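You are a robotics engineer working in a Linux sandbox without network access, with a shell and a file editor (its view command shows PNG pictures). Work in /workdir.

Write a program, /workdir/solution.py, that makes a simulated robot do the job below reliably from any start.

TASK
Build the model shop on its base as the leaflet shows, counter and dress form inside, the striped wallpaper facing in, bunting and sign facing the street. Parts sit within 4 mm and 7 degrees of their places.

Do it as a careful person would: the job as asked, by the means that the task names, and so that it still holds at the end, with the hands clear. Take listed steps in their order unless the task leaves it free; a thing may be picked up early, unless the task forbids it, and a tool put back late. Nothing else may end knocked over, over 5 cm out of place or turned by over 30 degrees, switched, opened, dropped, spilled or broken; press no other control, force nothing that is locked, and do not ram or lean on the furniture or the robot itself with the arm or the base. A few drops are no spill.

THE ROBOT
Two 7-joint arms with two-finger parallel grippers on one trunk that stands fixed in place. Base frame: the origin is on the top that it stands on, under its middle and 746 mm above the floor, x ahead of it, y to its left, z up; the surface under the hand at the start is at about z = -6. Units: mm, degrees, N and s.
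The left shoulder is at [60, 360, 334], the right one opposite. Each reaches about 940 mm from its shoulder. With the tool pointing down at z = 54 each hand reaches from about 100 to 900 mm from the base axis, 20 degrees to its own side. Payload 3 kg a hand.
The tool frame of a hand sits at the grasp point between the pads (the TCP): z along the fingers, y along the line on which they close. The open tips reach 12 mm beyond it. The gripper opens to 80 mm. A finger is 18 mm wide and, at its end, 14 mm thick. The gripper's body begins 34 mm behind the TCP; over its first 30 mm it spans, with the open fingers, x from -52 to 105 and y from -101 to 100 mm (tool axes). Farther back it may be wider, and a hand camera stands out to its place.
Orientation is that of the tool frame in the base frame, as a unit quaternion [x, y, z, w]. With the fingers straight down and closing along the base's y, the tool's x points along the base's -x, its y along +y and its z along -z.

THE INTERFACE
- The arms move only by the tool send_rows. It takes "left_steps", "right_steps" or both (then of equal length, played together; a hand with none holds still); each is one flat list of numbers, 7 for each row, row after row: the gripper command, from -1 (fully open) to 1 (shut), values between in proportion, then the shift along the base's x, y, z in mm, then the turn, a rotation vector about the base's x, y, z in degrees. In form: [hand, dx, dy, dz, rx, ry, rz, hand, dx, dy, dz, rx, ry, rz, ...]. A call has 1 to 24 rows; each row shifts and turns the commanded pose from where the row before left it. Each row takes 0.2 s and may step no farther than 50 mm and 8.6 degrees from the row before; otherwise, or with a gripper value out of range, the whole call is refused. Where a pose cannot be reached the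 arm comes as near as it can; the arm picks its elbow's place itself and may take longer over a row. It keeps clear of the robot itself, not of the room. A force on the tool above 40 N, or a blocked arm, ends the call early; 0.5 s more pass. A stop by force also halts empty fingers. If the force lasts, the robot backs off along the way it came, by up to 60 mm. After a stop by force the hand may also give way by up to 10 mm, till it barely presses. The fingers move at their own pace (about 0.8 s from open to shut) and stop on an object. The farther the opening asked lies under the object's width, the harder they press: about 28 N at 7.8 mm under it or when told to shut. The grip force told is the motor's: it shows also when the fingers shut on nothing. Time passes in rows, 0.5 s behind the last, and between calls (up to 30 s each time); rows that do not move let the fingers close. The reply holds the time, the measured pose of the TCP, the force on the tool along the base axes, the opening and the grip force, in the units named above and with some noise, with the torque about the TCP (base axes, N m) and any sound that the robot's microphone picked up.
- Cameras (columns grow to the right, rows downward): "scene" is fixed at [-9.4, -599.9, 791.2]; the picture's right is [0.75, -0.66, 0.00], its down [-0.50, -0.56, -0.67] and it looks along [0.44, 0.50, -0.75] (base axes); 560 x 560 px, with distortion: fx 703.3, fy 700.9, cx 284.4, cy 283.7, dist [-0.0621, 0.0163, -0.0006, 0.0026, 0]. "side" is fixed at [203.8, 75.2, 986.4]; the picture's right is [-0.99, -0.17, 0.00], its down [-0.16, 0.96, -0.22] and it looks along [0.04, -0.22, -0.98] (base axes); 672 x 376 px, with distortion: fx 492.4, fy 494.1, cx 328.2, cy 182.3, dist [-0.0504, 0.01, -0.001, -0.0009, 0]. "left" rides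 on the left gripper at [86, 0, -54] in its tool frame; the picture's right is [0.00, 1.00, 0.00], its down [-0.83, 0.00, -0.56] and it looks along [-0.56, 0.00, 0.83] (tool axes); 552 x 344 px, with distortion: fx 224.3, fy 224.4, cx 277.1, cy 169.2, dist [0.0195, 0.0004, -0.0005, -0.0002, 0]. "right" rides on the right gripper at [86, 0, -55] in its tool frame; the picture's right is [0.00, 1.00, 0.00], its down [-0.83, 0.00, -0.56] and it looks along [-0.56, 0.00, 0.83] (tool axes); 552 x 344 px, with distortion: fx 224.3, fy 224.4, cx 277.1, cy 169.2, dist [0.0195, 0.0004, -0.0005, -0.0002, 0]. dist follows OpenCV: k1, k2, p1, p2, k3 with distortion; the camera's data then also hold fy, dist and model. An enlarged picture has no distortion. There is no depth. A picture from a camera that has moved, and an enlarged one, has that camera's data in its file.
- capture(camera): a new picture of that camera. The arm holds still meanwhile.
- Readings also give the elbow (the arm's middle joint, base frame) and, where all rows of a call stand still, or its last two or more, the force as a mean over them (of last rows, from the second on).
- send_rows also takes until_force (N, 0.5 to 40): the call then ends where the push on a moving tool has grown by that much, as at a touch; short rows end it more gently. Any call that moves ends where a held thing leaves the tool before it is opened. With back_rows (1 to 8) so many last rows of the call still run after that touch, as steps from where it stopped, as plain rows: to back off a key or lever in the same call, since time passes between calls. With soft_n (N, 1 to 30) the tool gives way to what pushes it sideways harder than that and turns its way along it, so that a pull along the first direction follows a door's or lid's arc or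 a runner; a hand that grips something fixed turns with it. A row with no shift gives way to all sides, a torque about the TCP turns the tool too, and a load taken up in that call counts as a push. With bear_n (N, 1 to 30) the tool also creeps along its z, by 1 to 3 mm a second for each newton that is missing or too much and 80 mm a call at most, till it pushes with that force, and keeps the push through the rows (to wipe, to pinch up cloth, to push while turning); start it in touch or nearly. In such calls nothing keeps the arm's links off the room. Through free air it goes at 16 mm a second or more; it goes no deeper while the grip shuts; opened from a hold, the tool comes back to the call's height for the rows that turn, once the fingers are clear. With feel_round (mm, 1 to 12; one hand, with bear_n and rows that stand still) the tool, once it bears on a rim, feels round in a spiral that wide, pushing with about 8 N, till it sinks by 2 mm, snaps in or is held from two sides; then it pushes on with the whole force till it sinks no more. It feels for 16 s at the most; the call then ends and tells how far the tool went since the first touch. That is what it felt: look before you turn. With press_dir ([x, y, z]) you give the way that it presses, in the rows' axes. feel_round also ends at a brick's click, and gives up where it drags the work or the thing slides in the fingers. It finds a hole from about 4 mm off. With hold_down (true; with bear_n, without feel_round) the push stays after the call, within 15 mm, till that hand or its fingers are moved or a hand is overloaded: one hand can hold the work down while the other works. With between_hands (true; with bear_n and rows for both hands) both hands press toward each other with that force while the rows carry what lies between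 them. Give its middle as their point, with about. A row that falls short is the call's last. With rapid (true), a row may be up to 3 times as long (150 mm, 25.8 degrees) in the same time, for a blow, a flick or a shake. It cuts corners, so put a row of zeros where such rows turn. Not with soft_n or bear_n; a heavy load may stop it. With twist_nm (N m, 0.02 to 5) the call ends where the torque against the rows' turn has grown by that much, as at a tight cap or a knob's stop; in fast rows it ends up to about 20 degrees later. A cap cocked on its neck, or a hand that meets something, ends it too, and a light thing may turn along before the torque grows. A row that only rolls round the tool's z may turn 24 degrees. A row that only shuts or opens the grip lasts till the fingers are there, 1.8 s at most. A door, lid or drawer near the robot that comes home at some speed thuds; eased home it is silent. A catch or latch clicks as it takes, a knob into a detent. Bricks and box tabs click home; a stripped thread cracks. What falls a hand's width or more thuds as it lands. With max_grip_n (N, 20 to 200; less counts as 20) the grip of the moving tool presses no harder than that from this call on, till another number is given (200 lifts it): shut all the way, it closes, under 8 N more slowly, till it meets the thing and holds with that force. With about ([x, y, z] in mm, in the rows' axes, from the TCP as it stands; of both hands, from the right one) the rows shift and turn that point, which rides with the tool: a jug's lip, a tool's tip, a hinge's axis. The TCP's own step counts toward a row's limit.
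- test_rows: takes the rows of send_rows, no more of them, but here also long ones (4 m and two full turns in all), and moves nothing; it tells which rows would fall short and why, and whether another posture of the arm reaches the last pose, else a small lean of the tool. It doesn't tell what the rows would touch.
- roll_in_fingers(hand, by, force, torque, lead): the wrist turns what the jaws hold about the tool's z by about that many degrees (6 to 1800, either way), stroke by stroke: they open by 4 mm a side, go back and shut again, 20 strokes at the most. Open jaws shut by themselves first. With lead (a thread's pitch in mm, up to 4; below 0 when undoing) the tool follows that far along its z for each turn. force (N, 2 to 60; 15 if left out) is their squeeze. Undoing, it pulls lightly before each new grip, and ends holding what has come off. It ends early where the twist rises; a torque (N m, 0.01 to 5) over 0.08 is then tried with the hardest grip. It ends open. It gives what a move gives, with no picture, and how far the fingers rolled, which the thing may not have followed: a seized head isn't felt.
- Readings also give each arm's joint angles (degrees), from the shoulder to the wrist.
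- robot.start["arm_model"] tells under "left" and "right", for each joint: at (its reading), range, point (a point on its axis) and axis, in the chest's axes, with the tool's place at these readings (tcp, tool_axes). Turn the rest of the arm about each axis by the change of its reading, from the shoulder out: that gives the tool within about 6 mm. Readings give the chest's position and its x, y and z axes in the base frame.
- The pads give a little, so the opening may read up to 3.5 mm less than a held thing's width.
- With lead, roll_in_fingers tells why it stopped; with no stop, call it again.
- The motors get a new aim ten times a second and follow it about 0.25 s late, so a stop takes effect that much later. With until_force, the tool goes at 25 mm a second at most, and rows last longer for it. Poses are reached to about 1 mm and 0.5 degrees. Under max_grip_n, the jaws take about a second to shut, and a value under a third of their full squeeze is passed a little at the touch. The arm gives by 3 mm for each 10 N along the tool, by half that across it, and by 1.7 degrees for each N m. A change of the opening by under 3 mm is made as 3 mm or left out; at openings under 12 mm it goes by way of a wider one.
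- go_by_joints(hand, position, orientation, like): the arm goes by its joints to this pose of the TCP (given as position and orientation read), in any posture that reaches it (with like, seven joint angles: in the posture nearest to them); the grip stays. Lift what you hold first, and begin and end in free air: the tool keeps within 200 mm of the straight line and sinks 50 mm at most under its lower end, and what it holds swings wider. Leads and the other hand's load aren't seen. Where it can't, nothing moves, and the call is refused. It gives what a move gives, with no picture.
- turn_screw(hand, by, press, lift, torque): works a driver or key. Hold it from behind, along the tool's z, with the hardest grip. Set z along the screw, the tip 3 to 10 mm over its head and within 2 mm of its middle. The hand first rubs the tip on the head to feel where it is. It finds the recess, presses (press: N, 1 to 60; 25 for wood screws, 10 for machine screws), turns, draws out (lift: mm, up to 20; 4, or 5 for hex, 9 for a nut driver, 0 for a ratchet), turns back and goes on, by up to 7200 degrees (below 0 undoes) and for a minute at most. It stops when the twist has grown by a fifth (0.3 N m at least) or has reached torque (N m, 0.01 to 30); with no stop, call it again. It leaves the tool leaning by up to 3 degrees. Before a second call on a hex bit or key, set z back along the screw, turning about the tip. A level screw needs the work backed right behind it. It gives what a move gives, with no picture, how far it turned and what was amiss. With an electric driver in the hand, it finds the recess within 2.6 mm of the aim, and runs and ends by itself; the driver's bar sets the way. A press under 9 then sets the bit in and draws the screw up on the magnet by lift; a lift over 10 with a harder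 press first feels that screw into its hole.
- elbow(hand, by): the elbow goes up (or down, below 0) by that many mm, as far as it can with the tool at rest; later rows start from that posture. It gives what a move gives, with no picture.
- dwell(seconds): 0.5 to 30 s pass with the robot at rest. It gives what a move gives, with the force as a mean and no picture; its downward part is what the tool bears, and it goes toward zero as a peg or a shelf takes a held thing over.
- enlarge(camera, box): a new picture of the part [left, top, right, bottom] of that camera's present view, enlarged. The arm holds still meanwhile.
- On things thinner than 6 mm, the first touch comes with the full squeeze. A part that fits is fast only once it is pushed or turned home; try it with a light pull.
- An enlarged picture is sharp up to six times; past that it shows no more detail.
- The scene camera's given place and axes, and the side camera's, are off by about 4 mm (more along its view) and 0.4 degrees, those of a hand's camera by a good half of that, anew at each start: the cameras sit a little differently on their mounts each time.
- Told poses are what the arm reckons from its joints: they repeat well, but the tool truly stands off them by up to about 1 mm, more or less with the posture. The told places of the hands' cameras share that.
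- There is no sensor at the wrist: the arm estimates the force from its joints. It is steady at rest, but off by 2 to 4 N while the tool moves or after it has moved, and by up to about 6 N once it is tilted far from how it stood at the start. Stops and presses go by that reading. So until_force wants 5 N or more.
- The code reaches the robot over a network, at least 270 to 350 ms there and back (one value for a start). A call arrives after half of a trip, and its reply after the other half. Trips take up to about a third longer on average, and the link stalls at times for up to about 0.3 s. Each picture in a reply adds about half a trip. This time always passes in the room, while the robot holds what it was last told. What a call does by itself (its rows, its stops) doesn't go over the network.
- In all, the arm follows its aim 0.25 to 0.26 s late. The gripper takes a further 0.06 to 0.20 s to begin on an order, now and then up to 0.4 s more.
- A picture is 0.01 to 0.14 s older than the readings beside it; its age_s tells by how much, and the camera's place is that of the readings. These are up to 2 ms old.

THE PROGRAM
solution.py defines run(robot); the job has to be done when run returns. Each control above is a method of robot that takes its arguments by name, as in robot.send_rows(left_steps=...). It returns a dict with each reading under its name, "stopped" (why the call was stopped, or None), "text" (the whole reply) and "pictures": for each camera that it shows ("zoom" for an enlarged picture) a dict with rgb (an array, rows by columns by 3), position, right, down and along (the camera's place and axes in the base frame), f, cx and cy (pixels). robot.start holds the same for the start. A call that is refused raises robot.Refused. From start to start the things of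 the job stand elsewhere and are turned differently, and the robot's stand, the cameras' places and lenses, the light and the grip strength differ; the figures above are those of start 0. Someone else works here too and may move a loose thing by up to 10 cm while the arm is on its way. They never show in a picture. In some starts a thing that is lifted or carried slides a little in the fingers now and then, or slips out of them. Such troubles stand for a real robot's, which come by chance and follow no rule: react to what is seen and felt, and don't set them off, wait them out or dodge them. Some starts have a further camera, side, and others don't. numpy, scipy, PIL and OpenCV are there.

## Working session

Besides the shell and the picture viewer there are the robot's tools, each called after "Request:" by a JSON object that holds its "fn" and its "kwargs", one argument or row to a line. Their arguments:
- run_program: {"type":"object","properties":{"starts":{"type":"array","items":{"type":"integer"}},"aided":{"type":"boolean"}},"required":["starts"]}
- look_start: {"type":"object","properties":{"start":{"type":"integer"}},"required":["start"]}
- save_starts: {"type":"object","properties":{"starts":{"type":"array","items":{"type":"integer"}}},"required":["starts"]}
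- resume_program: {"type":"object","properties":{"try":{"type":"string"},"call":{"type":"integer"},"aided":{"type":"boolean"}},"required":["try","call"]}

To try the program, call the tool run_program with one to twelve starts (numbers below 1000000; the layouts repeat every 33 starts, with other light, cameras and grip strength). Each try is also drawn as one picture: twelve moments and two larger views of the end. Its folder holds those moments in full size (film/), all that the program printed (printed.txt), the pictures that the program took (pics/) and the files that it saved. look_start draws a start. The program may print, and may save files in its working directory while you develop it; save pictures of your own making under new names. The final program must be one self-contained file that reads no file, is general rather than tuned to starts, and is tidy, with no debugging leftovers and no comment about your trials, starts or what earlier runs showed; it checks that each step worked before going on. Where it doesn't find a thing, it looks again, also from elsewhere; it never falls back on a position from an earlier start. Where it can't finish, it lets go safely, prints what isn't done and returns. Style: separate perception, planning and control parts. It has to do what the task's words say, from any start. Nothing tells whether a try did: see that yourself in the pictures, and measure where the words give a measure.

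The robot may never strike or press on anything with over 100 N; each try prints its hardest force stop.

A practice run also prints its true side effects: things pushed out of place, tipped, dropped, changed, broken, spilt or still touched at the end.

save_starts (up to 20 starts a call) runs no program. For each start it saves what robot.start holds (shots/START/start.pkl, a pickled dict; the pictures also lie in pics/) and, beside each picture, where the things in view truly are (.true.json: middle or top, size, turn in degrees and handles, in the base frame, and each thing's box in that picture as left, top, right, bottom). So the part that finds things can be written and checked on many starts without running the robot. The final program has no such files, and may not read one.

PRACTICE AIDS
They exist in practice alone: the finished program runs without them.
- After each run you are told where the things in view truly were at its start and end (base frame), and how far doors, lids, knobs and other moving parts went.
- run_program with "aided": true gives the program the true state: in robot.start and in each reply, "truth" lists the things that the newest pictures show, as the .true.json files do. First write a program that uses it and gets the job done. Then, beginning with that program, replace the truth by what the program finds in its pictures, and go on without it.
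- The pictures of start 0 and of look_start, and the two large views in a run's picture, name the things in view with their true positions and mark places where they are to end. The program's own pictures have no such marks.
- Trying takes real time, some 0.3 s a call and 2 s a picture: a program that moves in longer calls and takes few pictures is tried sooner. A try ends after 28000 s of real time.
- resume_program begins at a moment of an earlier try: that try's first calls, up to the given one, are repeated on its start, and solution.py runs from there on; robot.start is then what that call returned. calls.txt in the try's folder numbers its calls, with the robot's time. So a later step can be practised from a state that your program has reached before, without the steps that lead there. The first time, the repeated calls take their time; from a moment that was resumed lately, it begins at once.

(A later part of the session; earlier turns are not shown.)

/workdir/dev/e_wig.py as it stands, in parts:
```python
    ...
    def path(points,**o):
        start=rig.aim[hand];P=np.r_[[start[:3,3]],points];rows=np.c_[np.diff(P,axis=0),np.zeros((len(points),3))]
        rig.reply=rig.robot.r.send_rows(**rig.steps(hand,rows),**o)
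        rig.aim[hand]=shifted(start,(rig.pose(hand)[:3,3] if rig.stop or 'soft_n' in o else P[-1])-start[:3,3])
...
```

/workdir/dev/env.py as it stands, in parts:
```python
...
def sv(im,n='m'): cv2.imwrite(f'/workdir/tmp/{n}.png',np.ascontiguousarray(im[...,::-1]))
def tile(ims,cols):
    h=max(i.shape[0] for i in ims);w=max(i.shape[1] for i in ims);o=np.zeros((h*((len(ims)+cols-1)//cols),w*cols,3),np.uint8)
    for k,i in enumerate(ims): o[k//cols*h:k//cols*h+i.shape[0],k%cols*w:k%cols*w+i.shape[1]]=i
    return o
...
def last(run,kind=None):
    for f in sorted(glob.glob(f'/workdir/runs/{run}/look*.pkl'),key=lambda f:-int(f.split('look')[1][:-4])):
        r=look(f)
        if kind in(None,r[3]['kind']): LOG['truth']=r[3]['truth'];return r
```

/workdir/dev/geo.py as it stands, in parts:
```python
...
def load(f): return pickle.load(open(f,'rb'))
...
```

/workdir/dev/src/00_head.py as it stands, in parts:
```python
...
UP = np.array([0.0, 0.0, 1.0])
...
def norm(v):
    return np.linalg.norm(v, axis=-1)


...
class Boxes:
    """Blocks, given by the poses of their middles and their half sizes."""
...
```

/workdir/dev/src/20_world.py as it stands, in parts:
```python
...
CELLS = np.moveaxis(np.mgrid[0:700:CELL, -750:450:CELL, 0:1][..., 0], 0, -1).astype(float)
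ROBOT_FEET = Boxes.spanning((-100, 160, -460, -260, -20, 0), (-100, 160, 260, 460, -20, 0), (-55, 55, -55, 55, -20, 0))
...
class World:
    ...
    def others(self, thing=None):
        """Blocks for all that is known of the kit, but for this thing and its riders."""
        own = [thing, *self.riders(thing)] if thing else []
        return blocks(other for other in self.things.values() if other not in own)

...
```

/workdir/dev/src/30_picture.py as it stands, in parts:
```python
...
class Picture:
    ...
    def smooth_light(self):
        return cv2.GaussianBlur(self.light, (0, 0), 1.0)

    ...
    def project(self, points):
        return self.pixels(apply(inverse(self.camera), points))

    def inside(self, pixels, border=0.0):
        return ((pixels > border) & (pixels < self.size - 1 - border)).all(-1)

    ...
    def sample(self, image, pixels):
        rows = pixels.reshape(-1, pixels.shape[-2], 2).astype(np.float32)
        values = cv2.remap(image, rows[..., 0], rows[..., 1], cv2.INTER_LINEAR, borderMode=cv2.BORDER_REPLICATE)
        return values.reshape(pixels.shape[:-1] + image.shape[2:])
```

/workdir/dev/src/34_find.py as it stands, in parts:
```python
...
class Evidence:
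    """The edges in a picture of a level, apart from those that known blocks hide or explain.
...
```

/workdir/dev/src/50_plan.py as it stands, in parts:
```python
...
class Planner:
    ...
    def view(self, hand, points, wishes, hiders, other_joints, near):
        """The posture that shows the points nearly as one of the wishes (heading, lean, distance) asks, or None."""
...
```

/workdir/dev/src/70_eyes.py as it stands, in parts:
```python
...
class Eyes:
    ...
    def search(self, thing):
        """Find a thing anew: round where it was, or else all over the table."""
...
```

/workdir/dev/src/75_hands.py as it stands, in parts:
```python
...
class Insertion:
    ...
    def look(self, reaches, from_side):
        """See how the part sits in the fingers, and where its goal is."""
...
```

View /workdir/tmp/m.png

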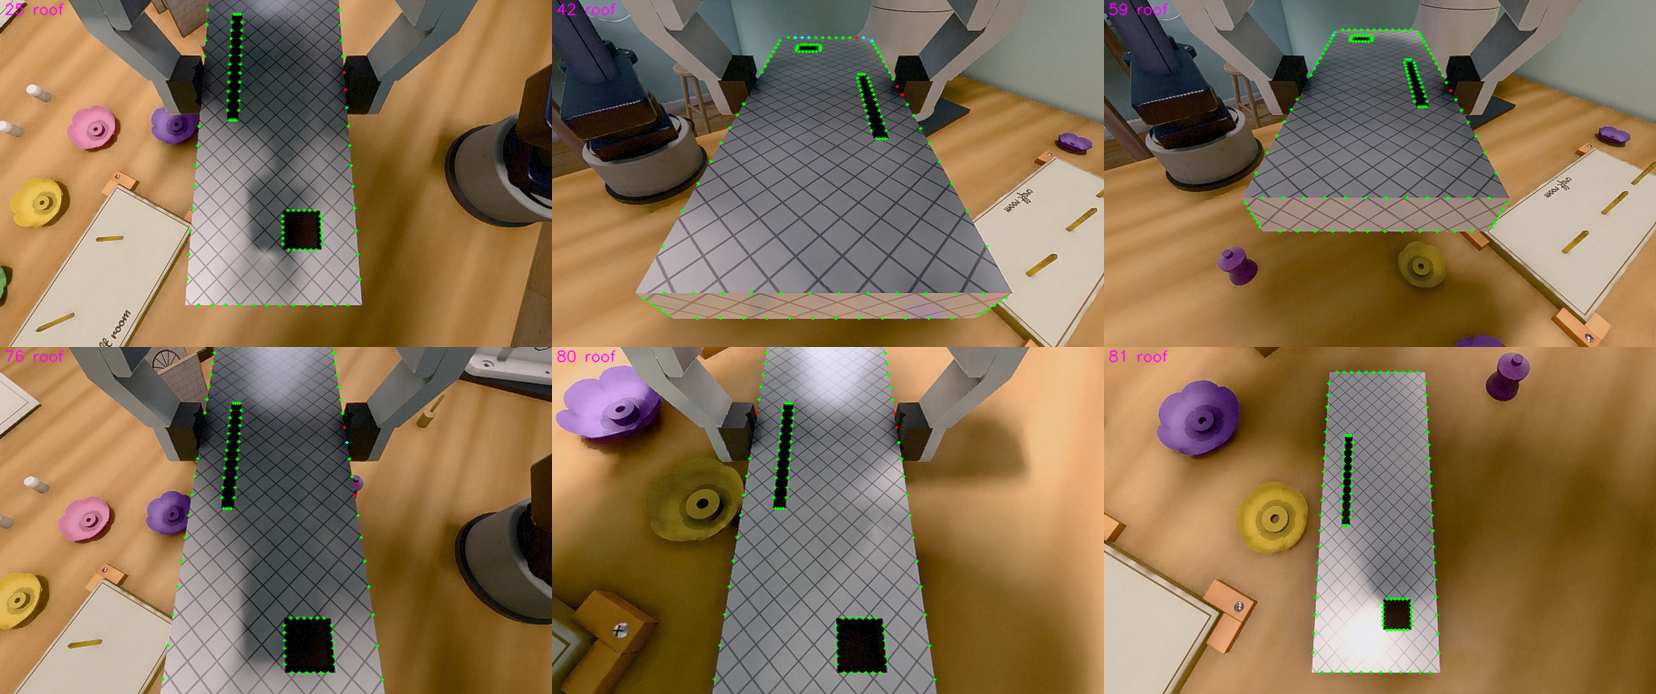

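```bash
cd /workdir && cat dev/src/36_table.py dev/src/20_world.py
```

```text
# =============================================================================
# Perception: the table
# =============================================================================


def covered_cells(evidence, level):
    """Which of the CELLS show something else than the bare wooden top, in all pictures that show them.

    Edges alone may be the wood's grain, and count only where they join a patch of another colour.
    """
    central = norm(CELLS[..., :2] - WORK_MIDDLE) < 220
    seen = wooden = bare = False
    for view in evidence:
        picture = view.picture
        pixels = picture.project(CELLS + level * UP)
        edges = picture.sample(view.field(2.0), pixels)
        shown = picture.inside(pixels) & (edges[..., 2] > 0.99)
        shade = np.log(picture.sample(picture.smooth_light(), pixels) + 0.01)
        tint = shade - shade.mean(-1, keepdims=True)
        wood = np.median(tint[shown & central], 0)
        depth = tint @ wood / (wood @ wood)
        alike = shown & (depth > 0.55) & (depth < 1.7) & (unit(tint) @ unit(wood) > 0.94)
        seen, wooden, bare = seen | shown, wooden | alike, bare | alike & (norm(edges[..., :2]) < 0.2)
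    covered = ndimage.grey_closing(ndimage.grey_opening(np.uint8(seen & ~bare), 2), 3)
    covered = ndimage.binary_propagation(ndimage.grey_opening(np.uint8(seen & ~wooden), 2), mask=covered)
    covered = covered[tuple(ndimage.distance_transform_edt(~seen, return_distances=False, return_indices=True))]
    pieces = ndimage.label(1 - ndimage.grey_closing(np.uint8(covered), 3))[0]
    return pieces != np.bincount(pieces[pieces > 0]).argmax()


def stray_blocks(covered, level):
    """Blocks for the things that stand by themselves on the bare top."""
    islands = [CELLS[island] for island in ndimage.find_objects(ndimage.label(covered)[0])]
    return Boxes.spanning(*[(*cells[[0, -1], 0, 0], *cells[0, [0, -1], 1], level, level + STRAY_HEIGHT)
                            for cells in islands if 2 < min(cells.shape[:2]) and max(cells.shape[:2]) < 20])


def leaflet_bands(covered):
    """(x of the foot, from y, to y) of what stands along the far side of the table."""
    xs, ys = CELLS[:, 0, 0], CELLS[0, :, 1]
    feet = np.where(covered, 0, xs[:, None]).max(0).clip(NEAREST_LEAFLET, 640)
    feet = (ndimage.median_filter(feet, 11).reshape(-1, 6).min(1) + 10) // 10 * 10
    runs = [(x, [y for _, y in run]) for x, run in itertools.groupby(zip(feet.repeat(6), ys), first)]
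    beyond = [(NEAREST_LEAFLET, -1500, ys[0]), (NEAREST_LEAFLET, ys[-1], 1500)]
    return [(x, run[0], run[-1] + CELL) for x, run in runs] + beyond



def map_table(world, pictures):
    """Note what stands on the table beside the kit."""
    known = world.others() + ROBOT_FEET
    known = Boxes(known.poses, known.halves + 3)
    covered = covered_cells([Evidence(picture, world.table, known) for picture in pictures], world.table)
    world.backdrop, world.strays = backdrop(leaflet_bands(covered)), stray_blocks(covered, world.table)
    world.room = ndimage.distance_transform_edt(~covered) * CELL



# =============================================================================
# The world, as far as it is known
# =============================================================================

CARD_LEAN = 31.0
NEAREST_LEAFLET = 450.0
STRAY_HEIGHT = 18.0
CELL = 5
CELLS = np.moveaxis(np.mgrid[0:700:CELL, -750:450:CELL, 0:1][..., 0], 0, -1).astype(float)
ROBOT_FEET = Boxes.spanning((-100, 160, -460, -260, -20, 0), (-100, 160, 260, 460, -20, 0), (-55, 55, -55, 55, -20, 0))
COLUMNS = Boxes.spanning((-100, 115, -415, -305, 0, 400), (-100, 115, 305, 415, 0, 400), (-60, 20, -30, 30, 0, 400))
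# The bounds within which the arms stay, short of the room's walls.
WALLS = Boxes.spanning((700, 900, -1500, 1500, -50, 1500), (150, 900, 500, 900, -50, 1500),
                       (-1000, 150, 522, 900, -50, 1500), (-1000, -260, -1500, 1500, -50, 1500))
WORK_MIDDLE = np.array([350.0, -150.0])


def at_cells(values, points):
    """Of values for the CELLS, those under the points."""
    rows, columns = np.moveaxis(np.int32((points[..., :2] - CELLS[0, 0, :2]) / CELL + 0.5), -1, 0)
    return values[rows.clip(0, len(values) - 1), columns.clip(0, len(values.T) - 1)]


def backdrop(bands):
    """The leaflets, which lean back from their feet at (x, from y, to y), and the walls beyond."""
    boxes = WALLS
    for x, low, high in bands:
        boxes += Boxes.spanning((0, 200, low, high, -50, 315)).moved(pose(x, ry=CARD_LEAN))
    return boxes


def blocks(things):
    """Blocks for those of the things whose poses are known."""
    return sum((thing.box().moved(thing.pose) for thing in things if thing.pose is not None), Boxes.spanning())


@dataclass
class Goal:
    """A place for a part: in the frame of its support or, with none, on the bare table."""
    support: Thing
    place: np.ndarray
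    turns: tuple
    entry: float = 0.0
    sidestep: float = 0.0

    def pose(self, turn=0.0):
        return (self.support.pose if self.support else np.eye(4)) @ self.place @ pose(rz=turn)


class World:
    """What is known of the table and of the things on it.

    strays: blocks for low things that are not of the kit; suspects: blocks for where a missing thing may be.
    room: the bare table round each of the CELLS.
    """

    def __init__(self):
        self.table = -6.0
        self.backdrop = backdrop([(470, -1500, 1500)])
        self.strays = self.suspects = Boxes.spanning()
        self.room = np.full(CELLS.shape[:2], np.inf)
        self.base, self.rack = Thing("base", BASE), Thing("rack", RACK)
        self.parts = kit_parts()
        self.things = {thing.name: thing for thing in [self.base, self.rack, *self.parts]}

    @property
    def mapped(self):
        return np.isfinite(self.room[0, 0])

    def set_scale(self, scale):
        for thing in self.things.values():
            thing.scale = scale

    def seat(self, part):
        """Where the part belongs."""
        return Goal(self.things[part.support], pose(*np.multiply(part.seat, part.scale)), part.turns,
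                    part.entry * part.scale, part.sidestep)

    def berth(self, part):
        return Goal(self.rack, pose(*np.multiply(part.berth, part.scale)),
                    part.turns if part.shape.round else (0, 180), part.entry * part.scale)

    def sockets(self, part):
        goals = [self.seat(part)] + ([self.berth(part)] if part.berth else [])
        return [goal for goal in goals if goal.support.pose is not None]

    def seated_pose(self, part):
        return self.seat(part).pose(part.turns[0])

    def riders(self, thing):
        """The parts that stand in or on this thing."""
        near = [part for part in self.parts if part.carrier == thing.name]
        return near + [rider for part in near for rider in self.riders(part)]

    def board_under(self, thing):
        """The base, rack or roof that a thing stands in, or else the thing itself."""
        while isinstance(thing, Part) and thing.carrier and thing.shape is not ROOF:
            thing = self.things[thing.carrier]
        return thing

    def held(self, hand):
        return next((part for part in self.parts if part.hold and part.hold.hand == hand), None)

    def offset(self, rider, thing):
        """A rider's pose in the frame of the thing; until the rack is found, its riders are as they were packed."""
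        if isinstance(thing, Part):
            return self.seat(rider).place
        return self.berth(rider).place if thing.pose is None else inverse(thing.pose) @ rider.pose

    def move(self, thing, T):
        """Give a thing a new pose, and take its riders along."""
        for part in self.riders(thing):
            part.pose = T @ self.offset(part, thing)
        thing.pose = T

    def socket_at(self, part, T):
        """(name of the support, exact pose) of the socket in which a part at this pose stands, or None."""
        for goal in self.sockets(part):
            home = min(map(goal.pose, goal.turns), key=lambda home: norm(turn_between(home, T)))
            if norm((home - T)[:3, 3]) < 3 and norm(turn_between(home, T)[:3 - part.shape.round]) < 6:
                return goal.support.name, goal.pose() if part.shape.round else home
        return None

    def lodge(self, part, T):
        """Note that a part was seen at this pose: in one of its sockets, or loose."""
        part.carrier, T = self.socket_at(part, T) or (None, T)
        self.move(part, T)

    def imagined(self):
        """A copy in which things may be moved about."""
        return copy.deepcopy(self, {id(thing.shape): thing.shape for thing in self.things.values()})

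    def suspect(self, thing, T):
        """Keep the hands off a place where a thing may stand with its riders."""
        for member in [thing, *self.riders(thing)]:
            self.suspects += member.box().moved(T if member is thing else T @ self.offset(member, thing))

    def boards(self, without=None):
        return blocks(board for board in (self.base, self.rack) if board is not without)

    def blockers(self, thing):
        """What may hide this thing."""
        return blocks(part for part in self.parts if part is not thing) + self.boards(thing).moved(pose(z=-0.5))

    def floor(self):
        """What the finger tips may come close to."""
        return Boxes.spanning((-1000, 1000, -1500, 1500, self.table - 100, self.table)) + ROBOT_FEET + self.boards()

    def clutter(self, without=()):
        return self.backdrop + self.strays + self.suspects + blocks(part for part in self.parts if part not in without)

    def others(self, thing=None):
        """Blocks for all that is known of the kit, but for this thing and its riders."""
        own = [thing, *self.riders(thing)] if thing else []
        return blocks(other for other in self.things.values() if other not in own)

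    def relief(self, thing):
        """For each of the CELLS, the height on which a thing would come to rest there."""
        heights = np.full(CELLS.shape[:2], self.table)
        for corners in self.others(thing).corners().reshape(-1, 8, 3) if isinstance(thing, Part) else ():
            hull = cv2.convexHull(np.int32(np.round((corners - CELLS[0, 0]) / CELL))[:, 1::-1].copy())
            heights = np.maximum(heights, cv2.fillConvexPoly(heights.copy(), hull, corners[:, 2].max()))
        return heights

    def room_at(self, points):
        return at_cells(self.room, points)

    def headroom(self, points):
        """How high the points stay over the low things that may lie beside the bare table."""
        return points[self.room_at(points) < 15, 2].min(initial=np.inf) - self.table - STRAY_HEIGHT
```

```bash
cd /workdir && cat dev/src/70_eyes.py; cat dev/env.py; ls runs/051_start127/*.pkl
```

```text
# =============================================================================
# Control: looking
# =============================================================================

WIDE = (5, 3, 2, 1.2, 0.7, 0.5)
NARROW = WIDE[2:]
KIT_AREA = np.array([(20, -660), (620, 320)])
WHOLE_TABLE = np.array([(0, -680), (620, 400)])
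# (hand, x, y, heading) of the looks straight down that together cover the table.
STATIONS = [("left", 300, 70, 0), ("left", 330, -170, 0), ("right", 380, -330, 0), ("right", 270, -590, -20)]
# (heading, lean, distance) of views.
CALIBRATION_VIEWS = [(-135, -30, 170), (-90, 0, 290), (-20, -30, 300), (20, 5, 190), (90, -30, 170), (135, 0, 220)]
WIDE_VIEWS = [(-100, -12, 330), (0, -25, 330), (100, -12, 330)]
CLOSE_VIEWS = [(-115, 0, 240), (0, 0, 240), (115, 0, 240)]
SURE = 0.85


def least_merit(thing):
    """The merit from which a sighting is believed; a panel's plain outline is more easily mistaken."""
    return 0.82 if thing.shape.flat else 0.72


class Eyes:
    """Takes pictures with the hands' cameras and keeps the world up to date."""

    def __init__(self, rig, world, planner, mover):
        self.rig, self.world, self.planner, self.mover = rig, world, planner, mover
        self.calibrated, self.vain_searches = set(), 0
        self.station_shifts = itertools.cycle([(0, 0, 0), (60, 40, -70), (-40, -40, 60)])

    def aim(self, hand, points, *wishes, hiders=Boxes.spanning()):
        """Point a hand's camera at the points; tells whether it could."""
        rig = self.rig
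        posture = self.planner.view(hand, np.atleast_2d(points), wishes, hiders + rig.body(OTHER[hand]),
                                    rig.joints(OTHER[hand]), rig.joints(hand))
        if posture is None:
            return False
        try:
            self.mover.go(hand, posture)
        except OutOfReach:
            return False
        return True

    def overview(self, zoom=2.85):
        """Pictures of the whole table, each time from other places."""
        pictures, shift = [], next(self.station_shifts)
        for hand, *station in STATIONS:
            x, y, heading = np.add(station, shift)
            if not self.world.held(hand):
                self.mover.park(OTHER[hand])
                if self.aim(hand, (x, y, 0), (heading, -CAMERA_TILT, 430)):
                    pictures.append(self.rig.look(hand, least=zoom))
        return pictures

    def look_round(self, points, views, least=1.0, hiders=Boxes.spanning()):
        """Pictures of the points from several sides, from others after a search in vain; by the nearer free hand."""
        pictures = {}
        for hand in sorted(OTHER, reverse=bool(points[:, 1].mean() < -120)):
            if len(pictures) < len(views) and not self.world.held(hand):
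                self.mover.park(OTHER[hand])
                for view in views:
                    wish = np.add(view, (wrap(45 * self.vain_searches, 115), 0, 0))
                    if view not in pictures and self.aim(hand, points, wish, hiders=hiders):
                        pictures[view] = self.rig.look(hand, points, least)
        return list(pictures.values())

    def survey(self):
        """Find the kit, calibrate the cameras on its base, and map what else is on the table."""
        world, pictures = self.world, self.overview()
        if len(self.calibrated) < 2:
            self.calibrated.clear()
            self.find_base(pictures)
        for hand in sorted(set(OTHER) - self.calibrated, reverse=True):
            self.calibrate(hand)
        finder, world.suspects = Finder(world, pictures), Boxes.spanning()
        for thing in sorted(world.things.values(), key=lambda thing: -norm(thing.shape.half)):
            if thing.pose is None:
                sightings = finder.upright(thing, KIT_AREA)
                best, second, *_ = [*map(first, sightings), 0, 0]
                note("sighted", thing.name, best, second, truth_miss(replace(thing, pose=sightings[0][1]), pictures[0]) if sightings else "")  #DBG
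                if best > max(least_merit(thing), second + 0.2):
                    world.move(thing, sightings[0][1])
                else:
                    self.accept(thing, self.examine(thing, sightings))
        map_table(world, pictures)
        HOOK("survey", self, pictures)  #DBG

    def find_base(self, pictures):
        """Find the base and its rough size, in single pictures since the cameras do not yet agree."""
        world, found = self.world, []
        for scale, picture in itertools.product((0.95, 1.0, 1.05), pictures[1:3]):
            world.set_scale(scale)
            found += [(merit, T, scale) for merit, T in Finder(world, [picture]).upright(world.base, KIT_AREA)]
        if not found:
            raise Trouble("the base is not to be seen")
        _, world.base.pose, scale = max(found, key=first)
        world.set_scale(scale)
        for _, T in Finder(world, pictures).upright(world.rack, KIT_AREA)[:1]:
            note("suspected", truth_miss(replace(world.rack, pose=T), pictures[0]))  #DBG
            world.suspect(world.rack, T)

    def calibrate(self, hand):
        """Find how a camera sits on its hand, and with that the base's pose and size and the table's height."""
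        world, base = self.world, self.world.base
        self.mover.park(OTHER[hand])
        pictures = [self.rig.look(hand, base.corners()) for view in CALIBRATION_VIEWS
                    if self.aim(hand, base.corners(), view)]
        HOOK("cal", self, pictures)  #DBG
        sigmas = [1, 1, 0.5, 0.1, 0.1, 0.5, 0.003] if self.calibrated else [4, 4, 6, 0.1, 0.1, 2, 0.03]
        fits = [fit_mount(base, pictures, sigmas, rise) for rise in ([0] if self.calibrated else range(-12, 13, 4))]
        note("  shares", [round(float(f[0].share), 2) for f in fits], [round(float(f[1].pose[2, 3]), 1) for f in fits])  #DBG
        fit, twin, mount = max(fits, key=lambda found: found[0].share)
        if fit.share < 0.85:
            raise Trouble(f"the {hand} camera does not show the base clearly")
        base.pose, self.rig.mount[hand][:] = twin.pose, mount
        note("calibrated", hand, len(pictures), twin.scale, self.rig.mount[hand], truth_miss(twin, pictures[0]))  #DBG
        world.set_scale(twin.scale)
        world.table = base.at(z=-BASE_HEIGHT)[2, 3]
        self.calibrated.add(hand)

    def search(self, thing):
        """Find a thing anew: round where it was, or else all over the table."""
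        world, found = self.world, []
        if thing.pose is not None:
            area = thing.middle[:2] + np.array([[-140], [140]])
            points = np.array([(x, y, world.table + 20) for x, y in itertools.product(*area.T)])
            sightings = Finder(world, self.look_round(points, WIDE_VIEWS, least=3.8)).anyhow(thing, area, 270000)
            found = self.examine(thing, [(0, thing.pose)] * thing.placed + sightings)
        if max(map(first, found), default=0) < least_merit(thing):
            found += self.examine(thing, Finder(world, self.overview(3.8)).anyhow(thing, WHOLE_TABLE, 810000))
        self.accept(thing, found)

    def examine(self, thing, sightings):
        """New sightings, from close looks at the places of the best ones, up to the first that is sure."""
        visited, found = [], []
        for _, T in sightings[:3]:
            self.world.suspect(thing, T)
        for _, T in sightings:
            twin = replace(thing, pose=T)
            if len(visited) == 4 or max(map(first, found), default=0) >= SURE:
                break
            if all(norm(twin.middle - place) > 15 for place in visited):
                visited.append(twin.middle)
                found += self.close_look(thing, twin)
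        self.world.suspects = Boxes.spanning()
        return found

    def close_look(self, thing, guess):
        """The sightings near a guess."""
        world = self.world
        hiders = blocks(part for part in world.parts if part is not thing and part.carrier and not thing.shape.holes)
        finder = Finder(world, self.look_round(guess.corners(15), CLOSE_VIEWS, hiders=hiders))
        area = guess.middle[:2] + np.array([[-15], [15]])
        found = [(merit + self.credit(thing, T), T) for merit, T in finder.anyhow(thing, area, 60000, [guess.pose])]
        for merit, T in best_first(found)[:1]: note("examined", thing.name, merit, replace(thing, pose=T).tilt, truth_miss(replace(thing, pose=T), finder.pictures[0]))  #DBG
        return found

    def credit(self, thing, T):
        """What speaks for a pose apart from the edges: the part was seated there, or a panel stands right in a slot."""
        if thing.placed and norm((T - thing.pose)[:3, 3]) < 3:
            return 0.25
        slotted = thing.shape.flat and any(self.world.socket_at(thing, T @ pose(rz=turn)) for turn in (0, 180))
        return 0.15 * slotted

    def accept(self, thing, sightings):
        """Take the best sighting for true; after searches in vain also a less clear one."""
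        merit, T = max(sightings, key=first, default=(0, None))
        if merit < least_merit(thing) - 0.06 * min(self.vain_searches, 3):
            self.vain_searches += 1
            raise Lost(thing)
        if isinstance(thing, Part):
            self.world.lodge(thing, settled(thing.shape, self.facing(thing, T) if thing.printed else T))
        else:
            self.world.move(thing, T)
        self.vain_searches = 0

    def facing(self, part, T):
        """The pose of a panel, turned round if its print is seen to be on the other side."""
        twin, blockers = replace(part, pose=T), self.world.blockers(part)
        views = [(yaw_of(T @ pose(rz=side)), 15 - 30 * abs(T[2, 1]), 220) for side in (90, -90)]
        pictures = self.look_round(twin.corners(3), views, hiders=blockers)
        faces = [face for picture in pictures if (face := print_contrast(twin, picture, blockers))]
        for face in faces: note("  face", part.name, *face)  #DBG
        if not faces:
            self.vain_searches += 1
            raise Lost(part)
        vote = sum(side * np.clip(np.log(contrast / PRINT_CONTRAST), -1, 2) for side, contrast in faces)
        return T @ pose(rz=180) if vote * part.printed < 0 else T

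    def locate(self, thing, pictures, reaches):
        """Correct the place and turn of a resting thing by the pictures, and take along what stands in it."""
        world, twin = self.world, copy.copy(thing)
        fit = fit_standing(twin, pictures, world.blockers(thing), reaches)
        shot(twin, pictures[-1], world.blockers(thing), fit)  #DBG
        if fit.worst_share < 0.4:
            raise Lost(thing)
        world.move(thing, slid(thing.pose, *fit.values[[0, 1, 5]]))

    def sight(self, hand, thing, reaches, earlier=()):
        """Correct the pose of a thing in a hand's view, by way of the board that it stands in."""
        board = self.world.board_under(thing)
        picture = self.rig.look(hand, board.corners(6))
        self.locate(board, [*earlier, picture], reaches)
        return picture

    def confirm(self, part, pictures):
        """Check that a part is where it is believed to be, as far as the pictures show it."""
        shares = []
        for picture in pictures:
            twin = copy.copy(part)
            fit = fit_pose(twin, [picture], (0.5, 0.5, 0.8, 2, 2, 1), self.world.blockers(part), WIDE[1:], part.pose)
            if sum(map(len, fit.met)) > 25:
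                shot(twin, picture, self.world.blockers(part), fit)  #DBG
                shares.append(fit.worst_share * (norm(twin.middle - part.middle) < 4))
        note("confirm", part.name, max(shares, default=-1.0))  #DBG
        if max(shares, default=1) < 0.42:
            raise Lost(part)

    def review(self, parts):
        """Look at the shop from all sides, and check that these parts are seated."""
        world = self.world
        pictures = self.look_round(np.r_[world.base.corners(), world.base.corners() + 110 * UP], CLOSE_VIEWS)
        for picture in pictures:
            self.align(picture, world.base)
        for part in parts:
            self.confirm(part, pictures)

    def align(self, picture, board, *more):
        """Take the arm's own error out of a picture, by the board in it and in more pictures from the same place."""
        twin = copy.copy(board)
        fit = fit_standing(twin, [picture, *more], self.world.blockers(board), WIDE)
        note("  aligned", fit.values, fit.share)  #DBG
        if fit.share > 0.55:
            picture.told = board.pose @ inverse(twin.pose) @ picture.told

    def refit_hold(self, part, tool, pictures, sigmas, reaches, **guesses):
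        """Correct how a part sits in the fingers, if the pictures show it well enough. Tells whether they did."""
        part.pose, blockers = tool @ part.hold.pose, self.world.blockers(part)
        fit = fit_held(part, tool, pictures, sigmas, blockers, reaches, **guesses)
        for picture in pictures: shot(part, picture, blockers, fit)  #DBG
        if len(pictures) > 1: note("inspected", fit.share, (part.pose - tool @ part.hold.pose)[:3, 3], turn_between(tool @ part.hold.pose, part.pose))  #DBG
        if sure := fit.share > 0.42:
            part.hold.pose = inverse(tool) @ part.pose
        part.pose = tool @ part.hold.pose
        return sure

    def check_hold(self, part, picture, reaches):
        """See in its own hand's picture how a part sits. A panel shows its edge alone, and nothing along its face."""
        side_on = not part.shape.flat and not blindness(picture.tool, part.pose, self.world.clutter([part]))
        sigmas = (1.2, 0.4, 0.7, 0.3, 3, 0.5) if side_on else (1.2, 0.4, 0, 0.3, 0.5, 0.5)
        if part.shape.flat:
            sigmas = (0, 0.4, 0, 0.3, 0, 0.5)
        sags = range(0, 13, 3) if side_on else [0]
        return self.refit_hold(part, picture.tool, [picture], sigmas, reaches, sags=sags)

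    def inspect(self, part, board=None, swings=(0, -10, 10, -25, 25)):
        """Have the other hand's camera see from two sides how a held part hangs, and stands to a board."""
        rig, hand = self.rig, part.hold.hand
        self.mover.check_load(hand)
        watcher, pictures = OTHER[hand], [rig.look(hand, part.corners(12))]
        back, across = rig.joints(watcher), yaw_of(rig.pose(hand) @ pose(rz=90))
        for side in (-45, 45):
            wishes = [(across + side, 30, 260), (across + side + 180, 30, 260)]
            if part.tilt > 30:
                wishes += [(side / 2, 15, 260), (2 * side, 15, 260)]
            if self.aim(watcher, part.vertices(), *wishes, hiders=self.world.blockers(part)):
                pictures.append(rig.look(watcher, part.corners(max(swings)), most=6))
                if board:
                    self.align(pictures[-1], board, rig.look(watcher, board.corners(6)))
        if len(pictures) < 3: note("NOVIEW", len(pictures))  #DBG
        self.mover.check_load(hand)
        if len(pictures) > 1:
            self.refit_hold(part, pictures[0].tool, pictures, (3, 0.4, 3, 0.3, 6, 0.5), WIDE,
                            sags=(0, -6, 6, 12, 18), swings=swings)
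        self.mover.go(watcher, back)
import sys,time,pickle,glob,os;sys.path.insert(0,'/workdir/dev')
from lib import source
from truths import truth
exec(source());exec(open('/workdir/dev/tw.py').read())
HOOK=lambda *a:None
np.set_printoptions(suppress=True,linewidth=150,precision=2)
if os.path.exists("/workdir/tmp/m.png"): os.remove("/workdir/tmp/m.png")
def sv(im,n='m'): cv2.imwrite(f'/workdir/tmp/{n}.png',np.ascontiguousarray(im[...,::-1]))
def tile(ims,cols):
    h=max(i.shape[0] for i in ims);w=max(i.shape[1] for i in ims);o=np.zeros((h*((len(ims)+cols-1)//cols),w*cols,3),np.uint8)
    for k,i in enumerate(ims): o[k//cols*h:k//cols*h+i.shape[0],k%cols*w:k%cols*w+i.shape[1]]=i
    return o
def plan_view(W,extra=(),k=.75):
    im=np.full((int(1200*k),int(750*k),3),255,np.uint8);uv=lambda P:np.int32(np.c_[P[:,0],450-P[:,1]]*k)
    m=cv2.resize(np.uint8(W.room.T[::-1]<=0),(int(700*k),int(1200*k)),interpolation=0)>0;im[:,:m.shape[1]][m]=(225,225,225)
    def bx(B,c,t=1):
        for i in range(len(B.poses)): cv2.polylines(im,[cv2.convexHull(uv(B[i:i+1].corners()))],True,c,t)
    bx(W.backdrop.moved(pose(26)),(200,120,0));bx(W.strays,(255,0,0));bx(COLUMNS,(0,0,0));bx(blocks(W.things.values()),(0,0,255))
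    for e in extra: bx(e,(0,160,0))
    for t in W.parts:
        if t.loose: cv2.putText(im,t.name[:5],tuple(map(int,uv(t.middle[None])[0]+(8,0))),0,.35,(160,0,160))
    return im[int(130*k):int(1120*k)]
def last(run,kind=None):
    for f in sorted(glob.glob(f'/workdir/runs/{run}/look*.pkl'),key=lambda f:-int(f.split('look')[1][:-4])):
        r=look(f)
        if kind in(None,r[3]['kind']): LOG['truth']=r[3]['truth'];return r
runs/051_start127/end-90.pkl
runs/051_start127/end90.pkl
runs/051_start127/look01.pkl
runs/051_start127/look02.pkl
runs/051_start127/look03.pkl
runs/051_start127/look04.pkl
runs/051_start127/look05.pkl
runs/051_start127/look06.pkl
runs/051_start127/look07.pkl
runs/051_start127/look08.pkl
runs/051_start127/shots.pkl
```

```bash
cd /workdir && cat dev/src/30_picture.py; sed -n 1,80p dev/src/34_find.py; cat > dev/mapv.py <<'E'
exec(open('/workdir/dev/env.py').read())
def ortho(W,p,k=1.0):
    G=np.moveaxis(np.mgrid[0:700:1/k,-750:450:1/k,0:1][...,0],0,-1)+W.table*UP
    px=p.project(G).astype('f4');im=cv2.remap(p.rgb,px[...,0],px[...,1],cv2.INTER_LINEAR)
    return im
def overlay(W,pics,k=1.0):
    ims=[]
    m=cv2.resize(np.uint8(W.room<=0),(int(1200*k),int(700*k)),interpolation=0)
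    m=np.roll(m,(-int(2*k),-int(2*k)),(0,1))
    for p in pics:
        im=np.ascontiguousarray(ortho(W,p,k));cv2.drawContours(im,cv2.findContours(m,cv2.RETR_LIST,cv2.CHAIN_APPROX_NONE)[0],-1,(0,255,0),1);ims.append(im[::-1,::-1])
    return ims
if __name__=='__main__':
    W,pics,_,d=last(sys.argv[1],'survey')
    sv(tile(overlay(W,pics,.8),2))
E
python3 dev/mapv.py 051_start127
```

```text
# =============================================================================
# Perception: pictures
# =============================================================================

class Picture:
    """A picture of a hand's camera.

    mount: the camera's error on the hand, which calibration fills in.
    tool: the pose of that hand; robot: blocks for the parts of the robot that may stand in the view.
    """

    def __init__(self, data, mount):
        self.mount, self.tool, self.robot = mount, None, None
        self.rgb = np.asarray(data["rgb"], np.uint8)
        self.focal, self.centre = data["f"], np.array([data["cx"], data["cy"]])
        self.size = np.array(self.rgb.shape[1::-1])
        self.told = np.eye(4)
        self.told[:3, :3] = Rotation.from_matrix(np.c_[data["right"], data["down"], data["along"]]).as_matrix()
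        self.told[:3, 3] = data["position"]

    @property
    def camera(self):
        return self.told @ pose(*self.mount)

    @cached_property
    def light(self):
        """Linear in the light that fell, so that blurred edges lie where they should."""
        return (self.rgb.astype(np.float32) / 255) ** 2.2

    def smooth_light(self):
        return cv2.GaussianBlur(self.light, (0, 0), 1.0)

    def pixels(self, seen):
        """Pixels of points that are given in the camera's frame."""
        return self.centre + self.focal * seen[..., :2] / np.maximum(seen[..., 2:], 1.0)

    def project(self, points):
        return self.pixels(apply(inverse(self.camera), points))

    def inside(self, pixels, border=0.0):
        return ((pixels > border) & (pixels < self.size - 1 - border)).all(-1)

    def on_level(self, pixels, z):
        """Where the rays through these pixels meet the level z."""
        camera = self.camera
        flat = (np.asarray(pixels, float) - self.centre) / self.focal
        rays = np.concatenate([flat, np.ones_like(flat[..., :1])], -1) @ camera[:3, :3].T
        return camera[:3, 3] + rays * (z - camera[2, 3]) / np.minimum(rays[..., 2:], -1e-3)

    def sample(self, image, pixels):
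        rows = pixels.reshape(-1, pixels.shape[-2], 2).astype(np.float32)
        values = cv2.remap(image, rows[..., 0], rows[..., 1], cv2.INTER_LINEAR, borderMode=cv2.BORDER_REPLICATE)
        return values.reshape(pixels.shape[:-1] + image.shape[2:])



# =============================================================================
# Perception: finding things
# =============================================================================

FAINT_EDGE = 0.01
OUTLINE_POINTS = 48
BATCH = 30000
ON_LEVEL, ANY_WAY = np.array([1, 1, 0, 0, 0, 1]), np.ones(6)
ARM_ERROR = (0.5, 0.5, 0.5, 0, 0, 0)
PRINT_CONTRAST = 0.04
# How far, in radians about x, y and z, a part may lean from a stance: on a corner, or on one of its edges.
LEAN_SPREADS = [(0.15, 0.15, 0), (0.6, 0.6, 0), (0.6, 0, 0), (0, 0.6, 0)]
SPHERE = np.array([(np.sqrt(1 - z * z) * np.cos(2.4 * k), np.sqrt(1 - z * z) * np.sin(2.4 * k), z)
                   for k, z in enumerate(np.linspace(-1, 1, 300))], np.float32)


def stitched(tiles):
    """One picture from enlarged parts of the same view."""
    focal = tiles[0].focal
    low = np.min([-tile.centre * focal / tile.focal for tile in tiles], 0)
    high = np.max([(tile.size - tile.centre) * focal / tile.focal for tile in tiles], 0)
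    whole = copy.copy(tiles[0])
    whole.centre, whole.size = -low, (high - low).astype(int)
    rays = np.float32((np.stack(np.meshgrid(*map(np.arange, whole.size)), -1) - whole.centre) / focal)
    total = weight = 1e-6
    for tile in tiles:
        pixels = rays * np.float32(tile.focal) + np.float32(tile.centre)
        share = np.clip(np.minimum(pixels + 1, np.float32(tile.size) - pixels), 0, 30).prod(-1)[..., None]
        total, weight = total + share * tile.sample(tile.rgb, pixels), weight + share
    whole.rgb = np.round(total / weight).astype(np.uint8)
    return whole


def best_first(sightings):
    return sorted(sightings, key=first, reverse=True)


def ranking(scores, places):
    """Indices from the best score down, with a handicap for each better one at nearly the same place."""
    cells = np.floor(places / 25) @ (1e6, 1e3, 1)
    order = np.lexsort((-scores, cells))
    rivals = np.arange(len(order)) - np.searchsorted(cells[order], cells[order])
    return order[np.argsort(0.03 * np.log1p(rivals) - scores[order])]


@cache
def outline(shape, direction):
    """Short pieces of the edges that are seen from one of the SPHERE's directions: their starts, then their ends."""
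    edges = edges_facing(shape, 500 * SPHERE[direction])
    spread = np.cumsum(norm(np.cross(edges.along, SPHERE[direction])))
    edges = edges[np.searchsorted(spread, (np.arange(OUTLINE_POINTS) + 0.5) * spread[-1] / OUTLINE_POINTS)]
    return np.float32(np.r_[edges.points, edges.points + edges.along])


class Evidence:
    """The edges in a picture of a level, apart from those that known blocks hide or explain.

    Each pixel holds the cosine and sine of twice its edge's direction, by the edge's clearness, so that
    clutter without a common direction sums to nothing.
    """

    def __init__(self, picture, level, known):
        self.picture, self.camera, self.blurred = picture, picture.camera, {}
        self.density = picture.focal / norm(picture.on_level(picture.size / 2, level) - self.camera[:3, 3])
        slopes = (np.gradient(np.log(colour + 0.02)) for colour in cv2.split(picture.smooth_light()))
        edges = sum((down - 1j * right) ** 2 for down, right in slopes) / 3
        slope = np.sqrt(np.abs(edges)) + 1e-6
        ridge = np.maximum(slope - cv2.GaussianBlur(slope, (0, 0), 3.0), 0) ** 2
        edges *= ridge / (cv2.dilate(ridge, np.ones((3, 3))) + FAINT_EDGE ** 2) / slope ** 2
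        ticks = [np.linspace(2, end - 3, int(end / self.density / 2.5)) for end in picture.size]
        coarse, hiders = np.dstack(np.meshgrid(*ticks)), picture.robot + known
        hidden = [hiders.hide(self.camera[:3, 3], row, 1) for row in picture.on_level(coarse, level)]
        self.open = cv2.resize(1 - np.float32(hidden), tuple(picture.size))
        self.edges = np.dstack([edges.real, edges.imag]).astype(np.float32) * self.open[..., None]

    def field(self, blur):
        """The edges, spread by that many mm, and as a third channel how much the lack of one counts."""
        if blur not in self.blurred:
            self.blurred, spread = {}, max(blur * self.density, 1.0)
```

View /workdir/tmp/m.png

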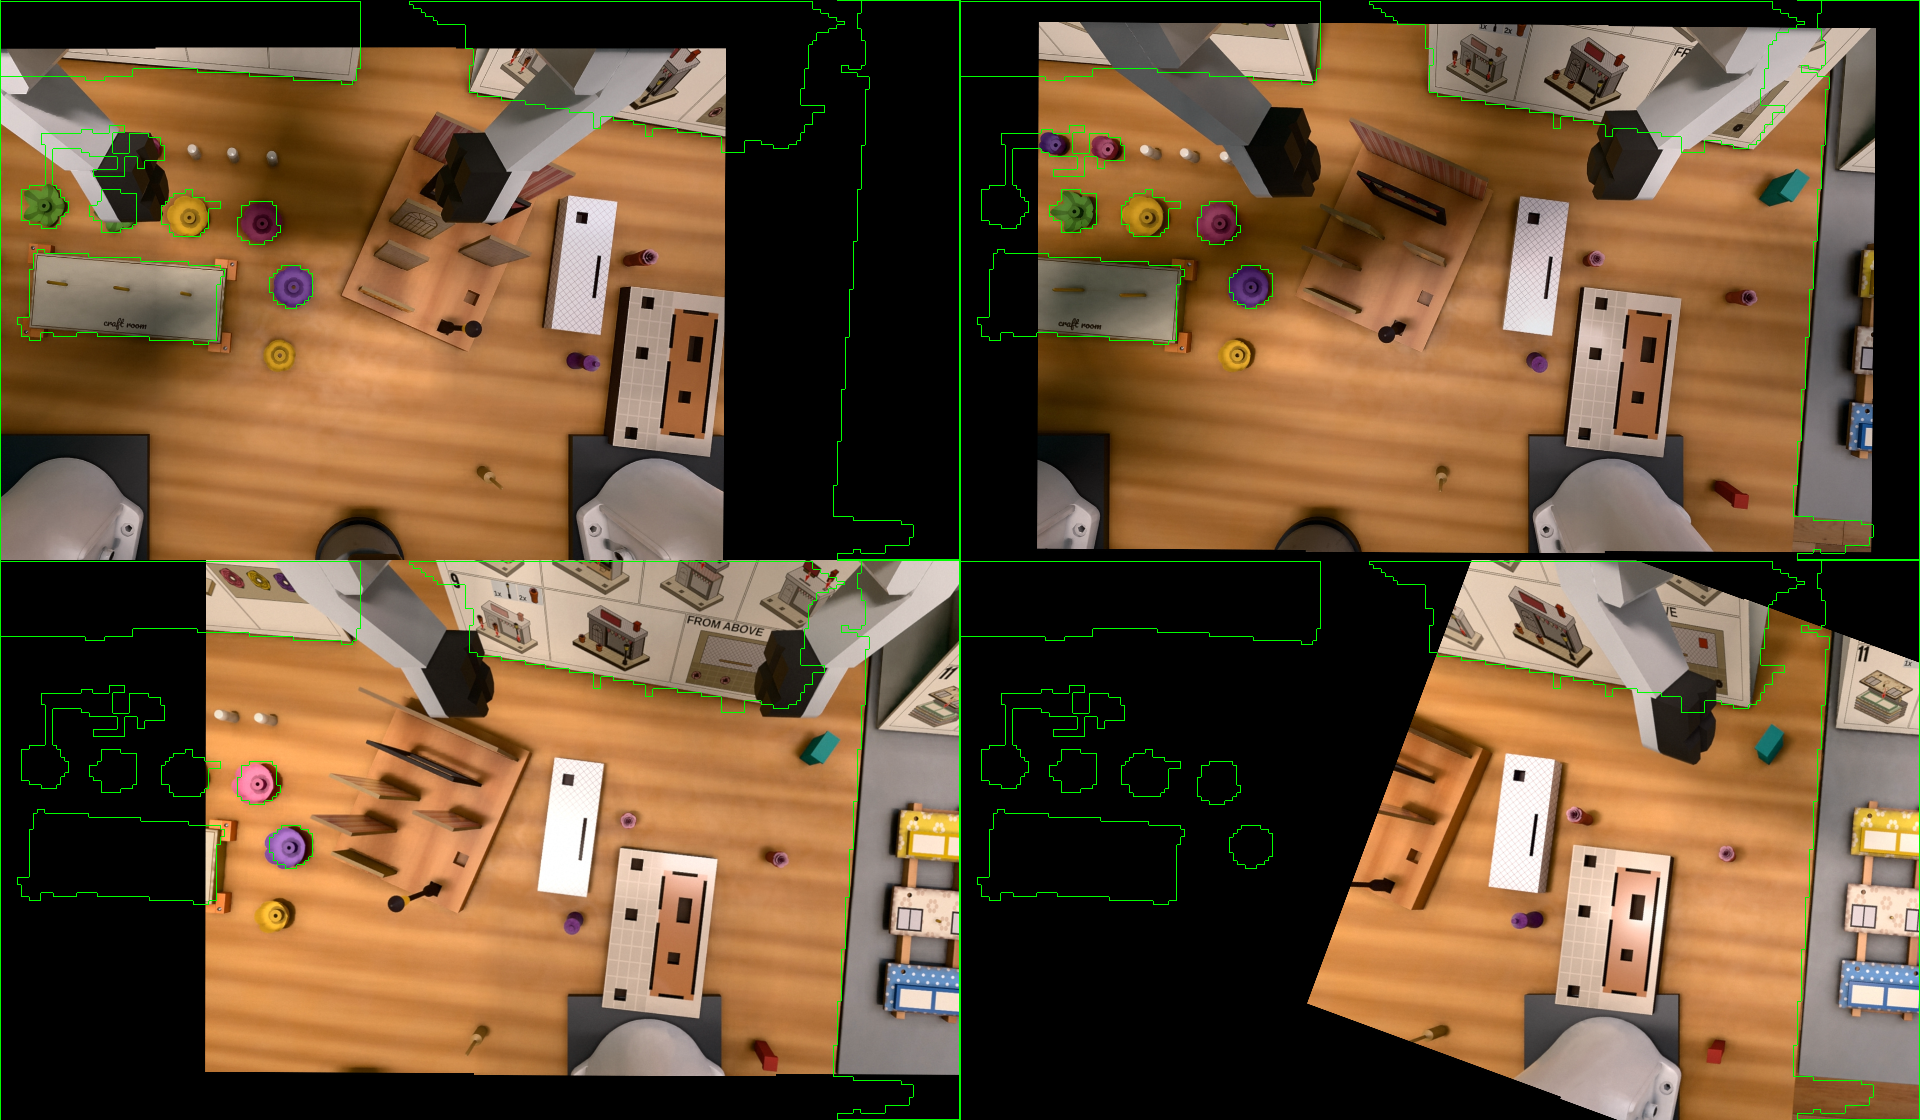

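```bash
cd /workdir && sed -n 80,92p dev/src/34_find.py; nproc; python3 - <<'E'
import glob,pickle,re,os
out={}
for r in sorted(glob.glob('runs/0[3-5]*')):
    f=r+'/log.txt'
    if os.path.exists(f):
        m=re.findall(r'saved (\d+) survey',open(f).read())
        if m and os.path.exists(f"{r}/look{int(m[-1]):02d}.pkl"): out[int(re.search(r'start(\d+)',r)[1])]=f"{r}/look{int(m[-1]):02d}.pkl"
print(len(out),sorted(out),sorted({k%33 for k in out}))
pickle.dump(out,open('dev/surveys.pkl','wb'))
E
```

```text
            self.blurred, spread = {}, max(blur * self.density, 1.0)
            edges = cv2.GaussianBlur(self.edges, (0, 0), spread) * np.float32(np.hypot(1.2, spread))
            edges *= (self.open / np.maximum(norm(edges), 1))[..., None]
            self.blurred[blur] = np.dstack([edges, np.maximum(self.open, 0.25)])
        return self.blurred[blur]

    def votes(self, thing, poses, blur):
        """For each pose, how much of the thing's outline lies on edges, and how much of it is in view."""
        seen = np.float32(inverse(self.camera) @ poses)
        turns, origins = seen[:, :3, :3], seen[:, None, :3, 3]
        eyes = -(origins @ turns)[:, 0] - thing.box().poses[0, :3, 3]
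        directions, index = np.unique((np.float32(eyes) @ SPHERE.T).argmax(1), return_inverse=True)
        pieces = np.array([outline(thing.shape, k) for k in directions])
2
60 [0, 8, 10, 11, 12, 13, 14, 15, 16, 17, 18, 19, 21, 22, 23, 24, 25, 26, 27, 28, 29, 30, 31, 32, 66, 67, 68, 69, 70, 71, 72, 73, 74, 81, 82, 83, 85, 86, 106, 107, 108, 109, 110, 111, 112, 113, 114, 115, 116, 117, 118, 119, 120, 121, 122, 123, 124, 125, 126, 127] [0, 1, 2, 3, 4, 5, 6, 7, 8, 9, 10, 11, 12, 13, 14, 15, 16, 17, 18, 19, 20, 21, 22, 23, 24, 25, 26, 27, 28, 29, 30, 31, 32]
```

```bash
cd /workdir && cat > dev/corner.py <<'E'
exec(open('/workdir/dev/mapv.py').read().split("if __name__")[0])
SV=pickle.load(open('/workdir/dev/surveys.pkl','rb'))
def knots(view):
    p=view.picture
    slopes=[np.gradient(np.log(c+0.02)) for c in cv2.split(p.smooth_light())]
    e=sum((d-1j*r)**2 for d,r in slopes)/3
    tot=sum(d*d+r*r for d,r in slopes)/3
    s=3*view.density
    B=cv2.GaussianBlur(np.dstack([e.real,e.imag,tot]).astype('f4')*view.open[...,None],(0,0),s)
    return np.sqrt(np.maximum(B[...,2]-norm(B[...,:2]),0))*view.density
def data(n):
    W,pics,_,d=look('/workdir/'+SV[n])
    known=W.others()+ROBOT_FEET;known=Boxes(known.poses,known.halves+3)
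    ev=[Evidence(p,W.table,known) for p in pics]
    return W,pics,ev,d
if __name__=='__main__':
    rows=[]
    for n in map(int,sys.argv[1:]):
        W,pics,ev,d=data(n)
        K=[];O=[];M=[]
        for v in ev:
            p=v.picture;px=p.project(CELLS+(W.table+5)*UP)
            shown=p.inside(px)&(p.sample(v.open,px)>.99)
            K.append(np.where(shown,p.sample(knots(v),px),np.inf));O.append(ortho(W,p,.4));M.append(cv2.resize(np.uint8(shown),(480,280),interpolation=0)>0)
        K=np.min(K,0);K[~np.isfinite(K)]=0
        im=O[1].copy()
        for o,m in list(zip(O,M))[::-1]: im[m]=o[m]
        heat=cv2.applyColorMap(np.uint8(np.clip(K/0.2,0,1)*255),cv2.COLORMAP_JET)[...,::-1]
        a=np.ascontiguousarray(im[::-1,::-1]);cv2.putText(a,str(n),(3,14),0,.5,(0,255,0),1)
        rows+=[a,cv2.resize(heat,(480,280),interpolation=0)[::-1,::-1]]
    sv(tile(rows,4))
E
time python3 dev/corner.py 127 116 117 118 119 120 121 122
```

```text
real	0m25.880s
user	0m25.561s
sys	0m0.455s
```

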